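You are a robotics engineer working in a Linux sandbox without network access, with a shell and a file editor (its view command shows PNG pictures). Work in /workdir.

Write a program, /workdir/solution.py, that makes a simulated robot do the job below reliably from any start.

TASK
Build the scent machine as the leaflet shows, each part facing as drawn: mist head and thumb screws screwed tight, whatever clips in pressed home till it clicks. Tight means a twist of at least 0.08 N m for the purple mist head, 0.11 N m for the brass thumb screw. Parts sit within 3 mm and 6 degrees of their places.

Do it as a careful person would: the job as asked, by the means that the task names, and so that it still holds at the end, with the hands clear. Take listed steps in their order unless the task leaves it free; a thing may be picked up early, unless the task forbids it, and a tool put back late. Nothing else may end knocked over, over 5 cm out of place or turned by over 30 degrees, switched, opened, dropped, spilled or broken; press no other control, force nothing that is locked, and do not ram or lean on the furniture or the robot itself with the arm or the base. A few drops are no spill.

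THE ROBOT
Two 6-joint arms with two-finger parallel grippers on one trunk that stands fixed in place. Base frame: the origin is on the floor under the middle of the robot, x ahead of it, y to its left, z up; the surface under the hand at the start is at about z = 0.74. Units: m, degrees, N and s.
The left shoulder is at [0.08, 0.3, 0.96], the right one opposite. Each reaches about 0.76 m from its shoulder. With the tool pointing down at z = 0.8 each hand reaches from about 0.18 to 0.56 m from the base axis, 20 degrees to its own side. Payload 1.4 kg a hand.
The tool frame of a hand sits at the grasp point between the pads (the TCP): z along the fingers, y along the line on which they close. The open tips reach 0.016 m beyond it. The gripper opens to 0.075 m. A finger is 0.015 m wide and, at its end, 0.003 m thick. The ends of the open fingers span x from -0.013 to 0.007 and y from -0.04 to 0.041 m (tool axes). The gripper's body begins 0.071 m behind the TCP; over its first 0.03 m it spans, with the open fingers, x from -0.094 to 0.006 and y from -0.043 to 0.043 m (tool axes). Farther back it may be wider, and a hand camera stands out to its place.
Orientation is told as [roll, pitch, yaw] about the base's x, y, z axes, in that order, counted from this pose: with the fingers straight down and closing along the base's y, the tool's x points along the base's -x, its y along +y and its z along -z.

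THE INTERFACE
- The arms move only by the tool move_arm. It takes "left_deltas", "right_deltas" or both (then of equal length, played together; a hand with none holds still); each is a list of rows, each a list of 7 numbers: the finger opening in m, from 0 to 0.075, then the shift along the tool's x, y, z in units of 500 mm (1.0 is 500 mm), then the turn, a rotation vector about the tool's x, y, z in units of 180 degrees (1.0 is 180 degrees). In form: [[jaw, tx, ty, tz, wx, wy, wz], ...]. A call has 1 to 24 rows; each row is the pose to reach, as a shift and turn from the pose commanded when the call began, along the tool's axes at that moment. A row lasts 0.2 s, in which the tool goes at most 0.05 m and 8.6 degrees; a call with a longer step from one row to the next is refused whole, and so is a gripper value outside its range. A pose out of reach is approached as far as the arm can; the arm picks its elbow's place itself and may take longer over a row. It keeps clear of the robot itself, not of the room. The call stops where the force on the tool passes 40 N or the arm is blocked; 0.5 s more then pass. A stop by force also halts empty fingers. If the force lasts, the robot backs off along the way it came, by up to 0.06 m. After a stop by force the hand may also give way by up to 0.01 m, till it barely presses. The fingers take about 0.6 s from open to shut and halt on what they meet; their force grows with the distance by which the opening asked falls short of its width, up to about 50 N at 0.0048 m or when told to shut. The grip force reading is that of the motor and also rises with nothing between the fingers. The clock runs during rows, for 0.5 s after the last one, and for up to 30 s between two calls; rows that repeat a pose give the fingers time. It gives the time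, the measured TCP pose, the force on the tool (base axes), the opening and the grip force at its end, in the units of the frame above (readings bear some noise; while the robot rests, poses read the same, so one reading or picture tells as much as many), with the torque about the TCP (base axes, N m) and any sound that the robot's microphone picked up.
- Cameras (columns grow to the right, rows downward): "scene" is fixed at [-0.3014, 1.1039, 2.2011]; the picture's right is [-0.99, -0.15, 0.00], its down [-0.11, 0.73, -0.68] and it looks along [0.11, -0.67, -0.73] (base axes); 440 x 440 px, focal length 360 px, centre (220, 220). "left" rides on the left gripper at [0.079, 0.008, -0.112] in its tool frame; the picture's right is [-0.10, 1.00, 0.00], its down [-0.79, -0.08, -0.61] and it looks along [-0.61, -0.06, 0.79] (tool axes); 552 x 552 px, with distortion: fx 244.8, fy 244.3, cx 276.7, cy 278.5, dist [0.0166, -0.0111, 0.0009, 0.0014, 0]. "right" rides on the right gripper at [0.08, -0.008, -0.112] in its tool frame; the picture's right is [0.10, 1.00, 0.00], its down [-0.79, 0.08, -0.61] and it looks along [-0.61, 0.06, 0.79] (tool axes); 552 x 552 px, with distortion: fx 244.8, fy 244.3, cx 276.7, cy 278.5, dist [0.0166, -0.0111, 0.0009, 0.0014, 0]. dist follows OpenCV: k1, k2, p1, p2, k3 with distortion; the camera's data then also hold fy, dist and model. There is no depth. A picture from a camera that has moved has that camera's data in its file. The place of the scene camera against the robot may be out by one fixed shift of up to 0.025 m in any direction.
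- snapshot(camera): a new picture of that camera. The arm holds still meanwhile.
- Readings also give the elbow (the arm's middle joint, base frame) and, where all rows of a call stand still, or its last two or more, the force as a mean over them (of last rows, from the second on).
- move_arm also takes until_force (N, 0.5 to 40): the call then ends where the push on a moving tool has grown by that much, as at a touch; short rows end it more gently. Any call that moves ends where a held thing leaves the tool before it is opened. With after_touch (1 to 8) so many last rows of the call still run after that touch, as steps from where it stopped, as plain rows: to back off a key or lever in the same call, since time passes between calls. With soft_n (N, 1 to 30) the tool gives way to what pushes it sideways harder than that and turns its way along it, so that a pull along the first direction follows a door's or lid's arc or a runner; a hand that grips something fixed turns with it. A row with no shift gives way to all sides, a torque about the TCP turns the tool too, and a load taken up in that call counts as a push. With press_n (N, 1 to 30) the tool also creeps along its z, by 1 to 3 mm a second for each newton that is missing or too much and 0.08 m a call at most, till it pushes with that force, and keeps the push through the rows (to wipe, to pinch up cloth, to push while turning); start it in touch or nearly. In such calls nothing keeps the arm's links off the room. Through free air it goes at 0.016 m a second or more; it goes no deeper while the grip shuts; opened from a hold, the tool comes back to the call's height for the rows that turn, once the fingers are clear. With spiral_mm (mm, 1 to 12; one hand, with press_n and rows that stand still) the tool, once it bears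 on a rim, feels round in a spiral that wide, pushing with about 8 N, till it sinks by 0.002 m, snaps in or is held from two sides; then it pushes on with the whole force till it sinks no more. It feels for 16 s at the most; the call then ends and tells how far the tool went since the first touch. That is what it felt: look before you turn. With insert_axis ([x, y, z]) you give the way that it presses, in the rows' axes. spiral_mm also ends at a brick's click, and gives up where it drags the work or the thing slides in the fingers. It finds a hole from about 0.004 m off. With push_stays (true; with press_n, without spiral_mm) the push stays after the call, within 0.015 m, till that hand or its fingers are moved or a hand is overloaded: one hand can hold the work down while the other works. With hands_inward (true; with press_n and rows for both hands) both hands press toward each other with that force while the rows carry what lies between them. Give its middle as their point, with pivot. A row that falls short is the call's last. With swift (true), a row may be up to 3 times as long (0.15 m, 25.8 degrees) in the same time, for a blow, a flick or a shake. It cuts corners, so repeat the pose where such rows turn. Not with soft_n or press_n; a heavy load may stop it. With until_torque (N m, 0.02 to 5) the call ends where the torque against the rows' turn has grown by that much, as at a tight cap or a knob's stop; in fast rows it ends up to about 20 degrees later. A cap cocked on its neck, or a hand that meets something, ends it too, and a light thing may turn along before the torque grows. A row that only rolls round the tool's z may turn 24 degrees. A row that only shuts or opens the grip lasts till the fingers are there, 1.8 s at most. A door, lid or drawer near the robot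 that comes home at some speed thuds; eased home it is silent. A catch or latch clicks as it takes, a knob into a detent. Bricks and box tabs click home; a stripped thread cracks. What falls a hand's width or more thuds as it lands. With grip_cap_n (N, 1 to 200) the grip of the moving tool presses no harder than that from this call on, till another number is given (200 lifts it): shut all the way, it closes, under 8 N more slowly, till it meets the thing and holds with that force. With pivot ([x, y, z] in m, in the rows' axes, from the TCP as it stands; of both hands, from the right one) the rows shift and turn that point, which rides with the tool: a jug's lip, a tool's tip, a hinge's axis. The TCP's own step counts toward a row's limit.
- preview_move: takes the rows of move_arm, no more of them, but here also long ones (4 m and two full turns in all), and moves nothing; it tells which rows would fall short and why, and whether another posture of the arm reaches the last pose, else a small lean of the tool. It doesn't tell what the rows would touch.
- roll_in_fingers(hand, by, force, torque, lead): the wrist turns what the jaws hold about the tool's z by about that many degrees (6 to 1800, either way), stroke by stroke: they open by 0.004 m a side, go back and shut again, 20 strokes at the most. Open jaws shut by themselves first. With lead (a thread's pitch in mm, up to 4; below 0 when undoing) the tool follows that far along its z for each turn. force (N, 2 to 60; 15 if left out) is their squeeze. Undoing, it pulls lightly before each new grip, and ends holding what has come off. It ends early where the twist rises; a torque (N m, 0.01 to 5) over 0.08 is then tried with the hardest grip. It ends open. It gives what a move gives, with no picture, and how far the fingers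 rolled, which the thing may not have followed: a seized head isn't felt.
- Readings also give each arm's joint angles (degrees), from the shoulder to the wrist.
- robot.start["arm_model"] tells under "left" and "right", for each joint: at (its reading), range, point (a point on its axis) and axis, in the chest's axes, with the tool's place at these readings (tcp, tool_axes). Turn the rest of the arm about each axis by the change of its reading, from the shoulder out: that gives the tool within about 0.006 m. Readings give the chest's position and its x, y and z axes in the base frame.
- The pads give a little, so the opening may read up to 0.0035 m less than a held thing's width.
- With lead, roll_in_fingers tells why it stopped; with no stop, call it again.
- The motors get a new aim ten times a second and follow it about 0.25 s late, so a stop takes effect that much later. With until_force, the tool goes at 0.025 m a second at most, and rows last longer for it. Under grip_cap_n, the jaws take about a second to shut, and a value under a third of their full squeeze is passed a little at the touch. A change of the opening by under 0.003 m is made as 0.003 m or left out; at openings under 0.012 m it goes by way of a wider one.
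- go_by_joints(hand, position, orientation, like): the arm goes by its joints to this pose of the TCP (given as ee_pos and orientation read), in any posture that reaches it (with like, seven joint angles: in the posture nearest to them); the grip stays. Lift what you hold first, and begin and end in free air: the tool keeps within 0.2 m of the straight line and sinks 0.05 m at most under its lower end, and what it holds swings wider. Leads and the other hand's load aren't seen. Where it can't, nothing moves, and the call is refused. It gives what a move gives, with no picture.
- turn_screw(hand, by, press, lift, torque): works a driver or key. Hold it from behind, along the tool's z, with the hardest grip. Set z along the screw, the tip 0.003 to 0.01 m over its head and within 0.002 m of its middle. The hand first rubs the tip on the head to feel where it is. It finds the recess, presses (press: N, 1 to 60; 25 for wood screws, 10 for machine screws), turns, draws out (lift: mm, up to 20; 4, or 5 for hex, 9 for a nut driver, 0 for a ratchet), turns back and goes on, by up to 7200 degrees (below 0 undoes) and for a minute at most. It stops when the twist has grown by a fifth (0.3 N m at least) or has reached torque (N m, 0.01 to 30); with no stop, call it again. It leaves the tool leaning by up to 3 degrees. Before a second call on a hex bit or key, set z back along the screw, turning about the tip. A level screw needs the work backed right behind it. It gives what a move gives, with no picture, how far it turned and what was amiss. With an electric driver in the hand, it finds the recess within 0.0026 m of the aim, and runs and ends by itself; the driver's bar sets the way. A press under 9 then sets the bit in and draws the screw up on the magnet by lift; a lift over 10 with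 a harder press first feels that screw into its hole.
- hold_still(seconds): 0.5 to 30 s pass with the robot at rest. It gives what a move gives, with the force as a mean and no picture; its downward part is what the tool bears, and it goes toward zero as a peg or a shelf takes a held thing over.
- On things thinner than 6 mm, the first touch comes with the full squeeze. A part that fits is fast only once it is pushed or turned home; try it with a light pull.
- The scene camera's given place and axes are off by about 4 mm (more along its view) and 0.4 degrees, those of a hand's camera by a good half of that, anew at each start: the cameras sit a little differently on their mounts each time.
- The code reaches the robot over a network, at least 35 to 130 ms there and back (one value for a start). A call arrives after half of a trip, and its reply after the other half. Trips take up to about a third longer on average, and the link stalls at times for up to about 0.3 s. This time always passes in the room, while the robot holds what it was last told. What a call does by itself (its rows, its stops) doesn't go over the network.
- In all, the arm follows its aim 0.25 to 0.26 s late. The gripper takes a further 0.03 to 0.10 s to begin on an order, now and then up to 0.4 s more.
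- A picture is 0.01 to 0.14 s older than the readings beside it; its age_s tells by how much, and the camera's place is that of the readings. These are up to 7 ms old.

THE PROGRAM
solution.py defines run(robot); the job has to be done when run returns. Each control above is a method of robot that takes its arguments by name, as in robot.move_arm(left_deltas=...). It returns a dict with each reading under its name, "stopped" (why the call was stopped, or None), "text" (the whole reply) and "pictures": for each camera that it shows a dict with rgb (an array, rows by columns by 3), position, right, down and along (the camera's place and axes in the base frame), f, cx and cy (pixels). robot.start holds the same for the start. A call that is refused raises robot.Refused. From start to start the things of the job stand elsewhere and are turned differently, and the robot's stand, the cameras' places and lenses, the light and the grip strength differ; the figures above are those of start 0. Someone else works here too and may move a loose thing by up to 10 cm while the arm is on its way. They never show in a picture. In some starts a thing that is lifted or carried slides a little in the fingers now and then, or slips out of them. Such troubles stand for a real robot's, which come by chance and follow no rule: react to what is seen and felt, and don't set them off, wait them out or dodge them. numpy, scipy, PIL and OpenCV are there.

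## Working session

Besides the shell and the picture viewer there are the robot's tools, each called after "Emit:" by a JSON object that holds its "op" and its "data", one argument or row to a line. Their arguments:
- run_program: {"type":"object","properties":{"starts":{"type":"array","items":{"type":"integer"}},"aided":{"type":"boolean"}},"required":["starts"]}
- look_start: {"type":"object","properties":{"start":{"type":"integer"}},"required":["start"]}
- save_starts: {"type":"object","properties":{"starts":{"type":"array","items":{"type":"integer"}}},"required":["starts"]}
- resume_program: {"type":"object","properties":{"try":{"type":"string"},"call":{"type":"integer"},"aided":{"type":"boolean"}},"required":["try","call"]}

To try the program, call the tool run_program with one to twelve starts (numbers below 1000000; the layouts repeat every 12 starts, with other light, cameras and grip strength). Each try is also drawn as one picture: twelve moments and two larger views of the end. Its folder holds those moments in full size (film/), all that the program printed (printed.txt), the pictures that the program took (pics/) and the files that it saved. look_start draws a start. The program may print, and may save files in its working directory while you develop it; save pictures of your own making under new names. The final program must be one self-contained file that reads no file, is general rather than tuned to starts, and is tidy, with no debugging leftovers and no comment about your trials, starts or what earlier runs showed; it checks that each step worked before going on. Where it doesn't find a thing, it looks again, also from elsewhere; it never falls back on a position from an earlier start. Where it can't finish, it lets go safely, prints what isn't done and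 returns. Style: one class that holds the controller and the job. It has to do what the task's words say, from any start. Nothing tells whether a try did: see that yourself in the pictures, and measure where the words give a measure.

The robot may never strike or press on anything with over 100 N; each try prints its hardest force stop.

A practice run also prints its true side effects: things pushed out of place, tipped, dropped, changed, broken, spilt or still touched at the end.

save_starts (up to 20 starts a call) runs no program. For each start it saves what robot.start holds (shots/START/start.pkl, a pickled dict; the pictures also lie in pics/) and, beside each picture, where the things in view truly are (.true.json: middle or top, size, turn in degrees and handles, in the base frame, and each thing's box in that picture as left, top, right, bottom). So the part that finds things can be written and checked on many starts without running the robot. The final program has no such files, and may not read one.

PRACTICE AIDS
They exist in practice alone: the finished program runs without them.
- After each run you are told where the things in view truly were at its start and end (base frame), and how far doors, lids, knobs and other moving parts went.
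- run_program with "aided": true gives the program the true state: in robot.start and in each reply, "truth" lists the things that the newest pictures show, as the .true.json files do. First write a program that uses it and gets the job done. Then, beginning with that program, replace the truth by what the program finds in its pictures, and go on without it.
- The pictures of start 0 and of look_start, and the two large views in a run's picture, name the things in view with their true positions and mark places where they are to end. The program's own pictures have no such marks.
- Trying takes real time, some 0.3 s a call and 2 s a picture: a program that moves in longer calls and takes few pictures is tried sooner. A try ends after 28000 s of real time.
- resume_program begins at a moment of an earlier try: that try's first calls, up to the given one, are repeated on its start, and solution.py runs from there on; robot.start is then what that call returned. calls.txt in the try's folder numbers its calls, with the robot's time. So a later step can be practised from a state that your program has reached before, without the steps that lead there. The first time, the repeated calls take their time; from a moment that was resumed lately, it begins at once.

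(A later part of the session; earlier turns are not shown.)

View /workdir/pics/ends.png

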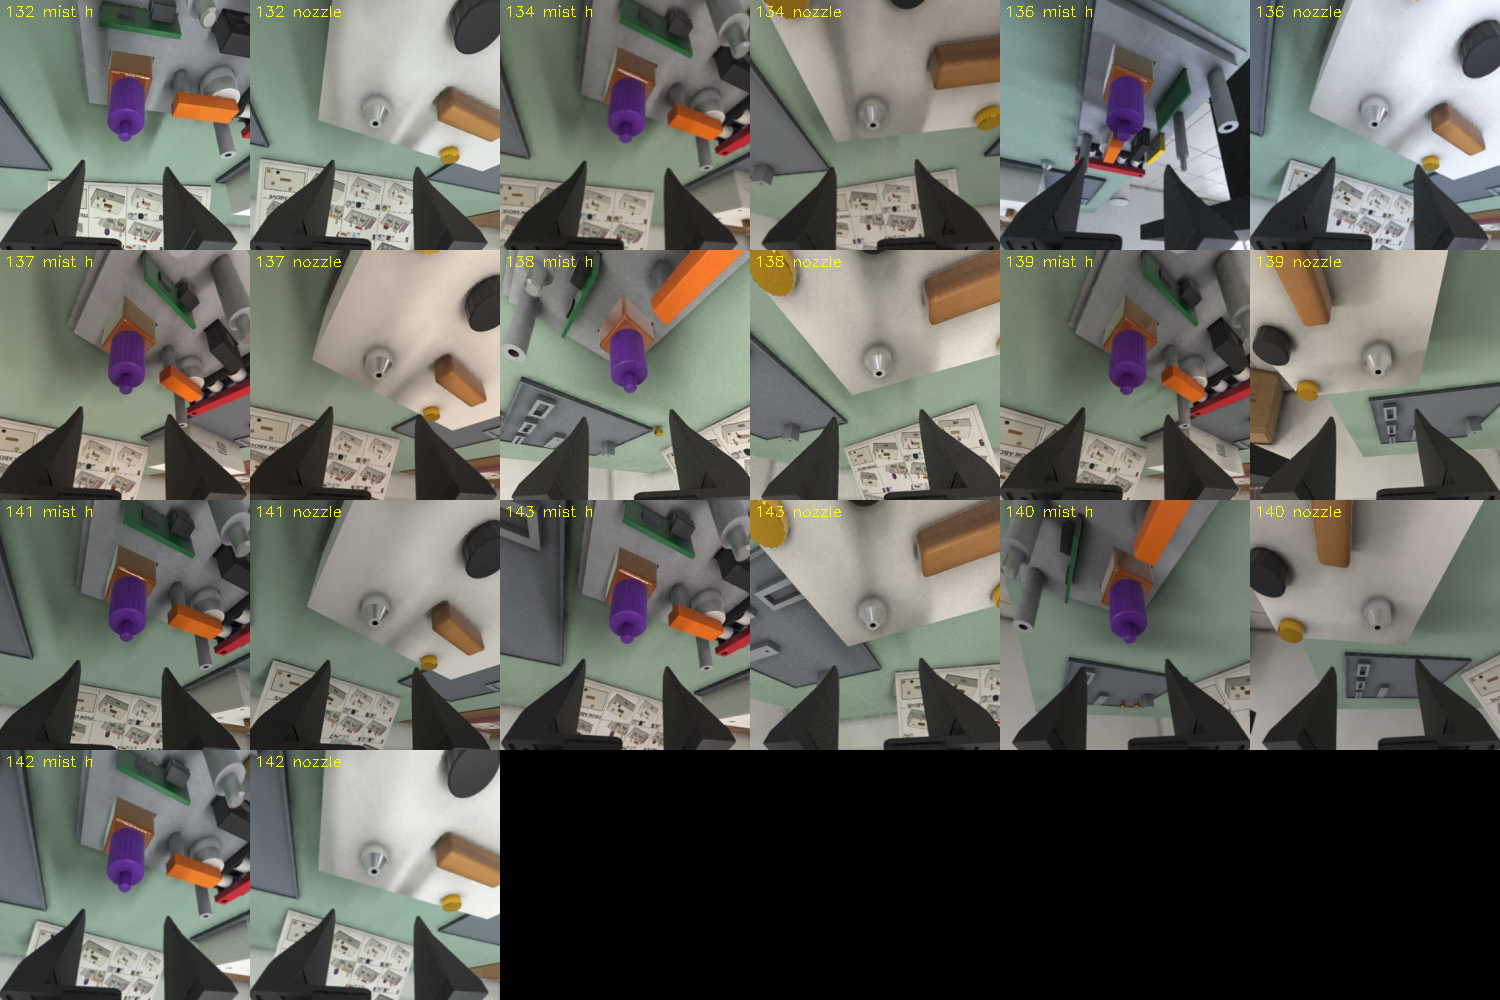

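View /workdir/pics/m.png

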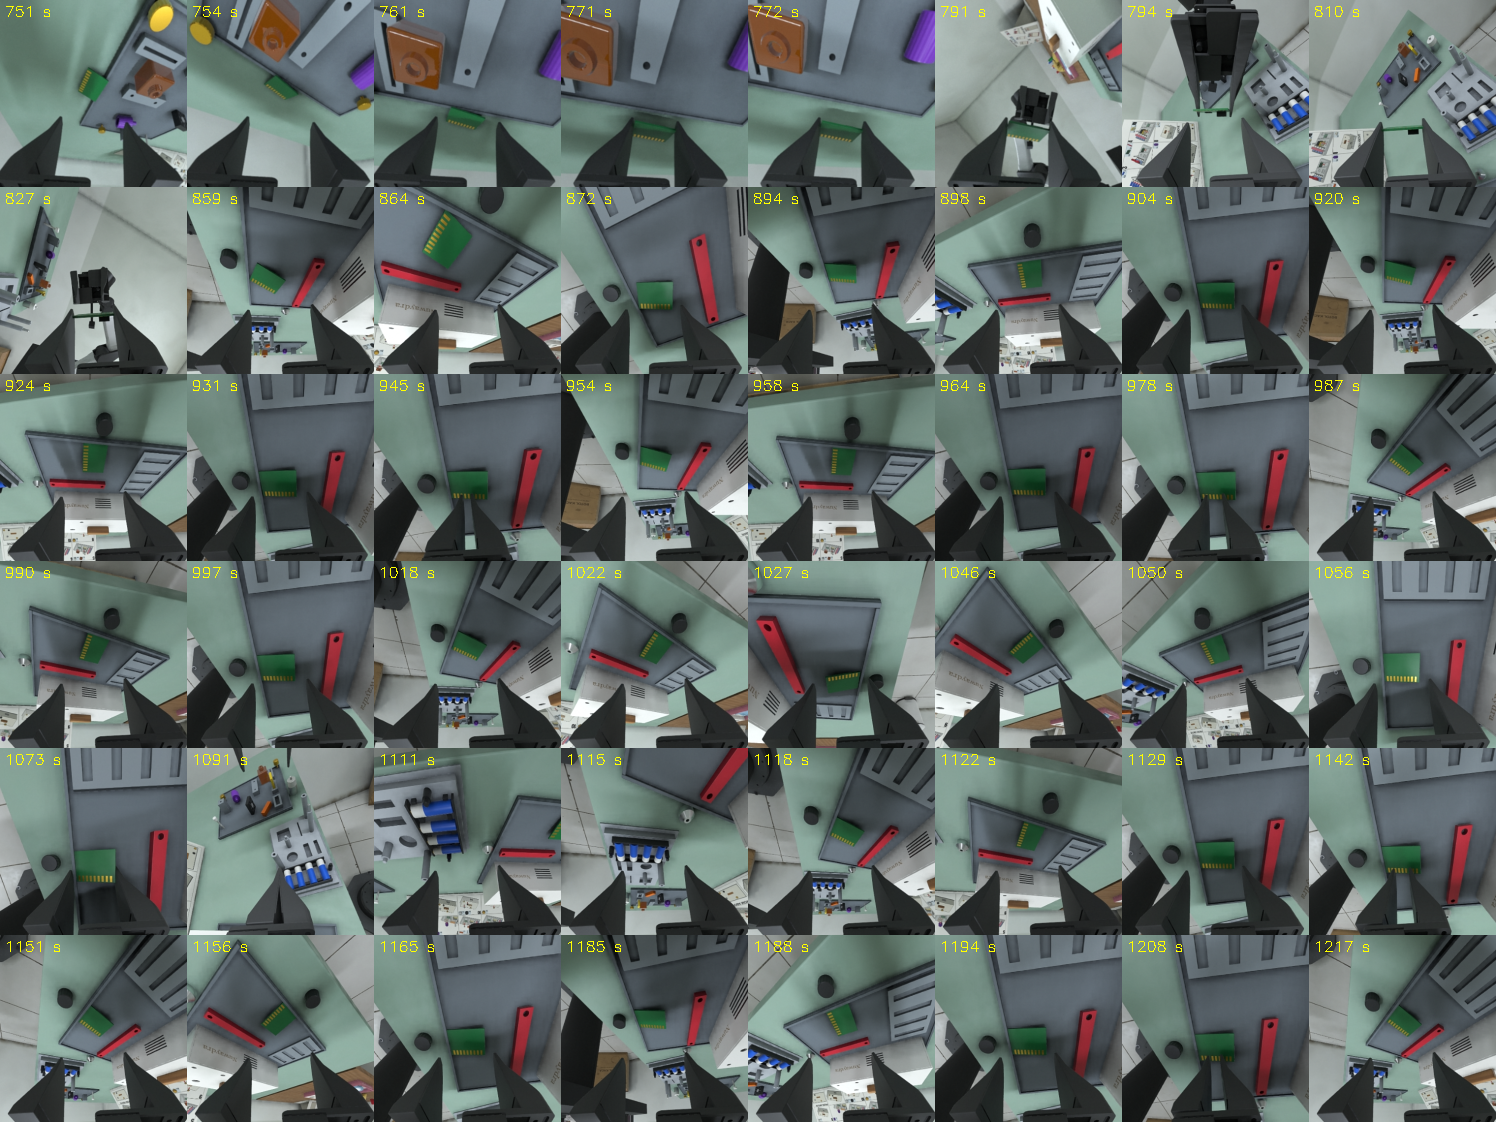

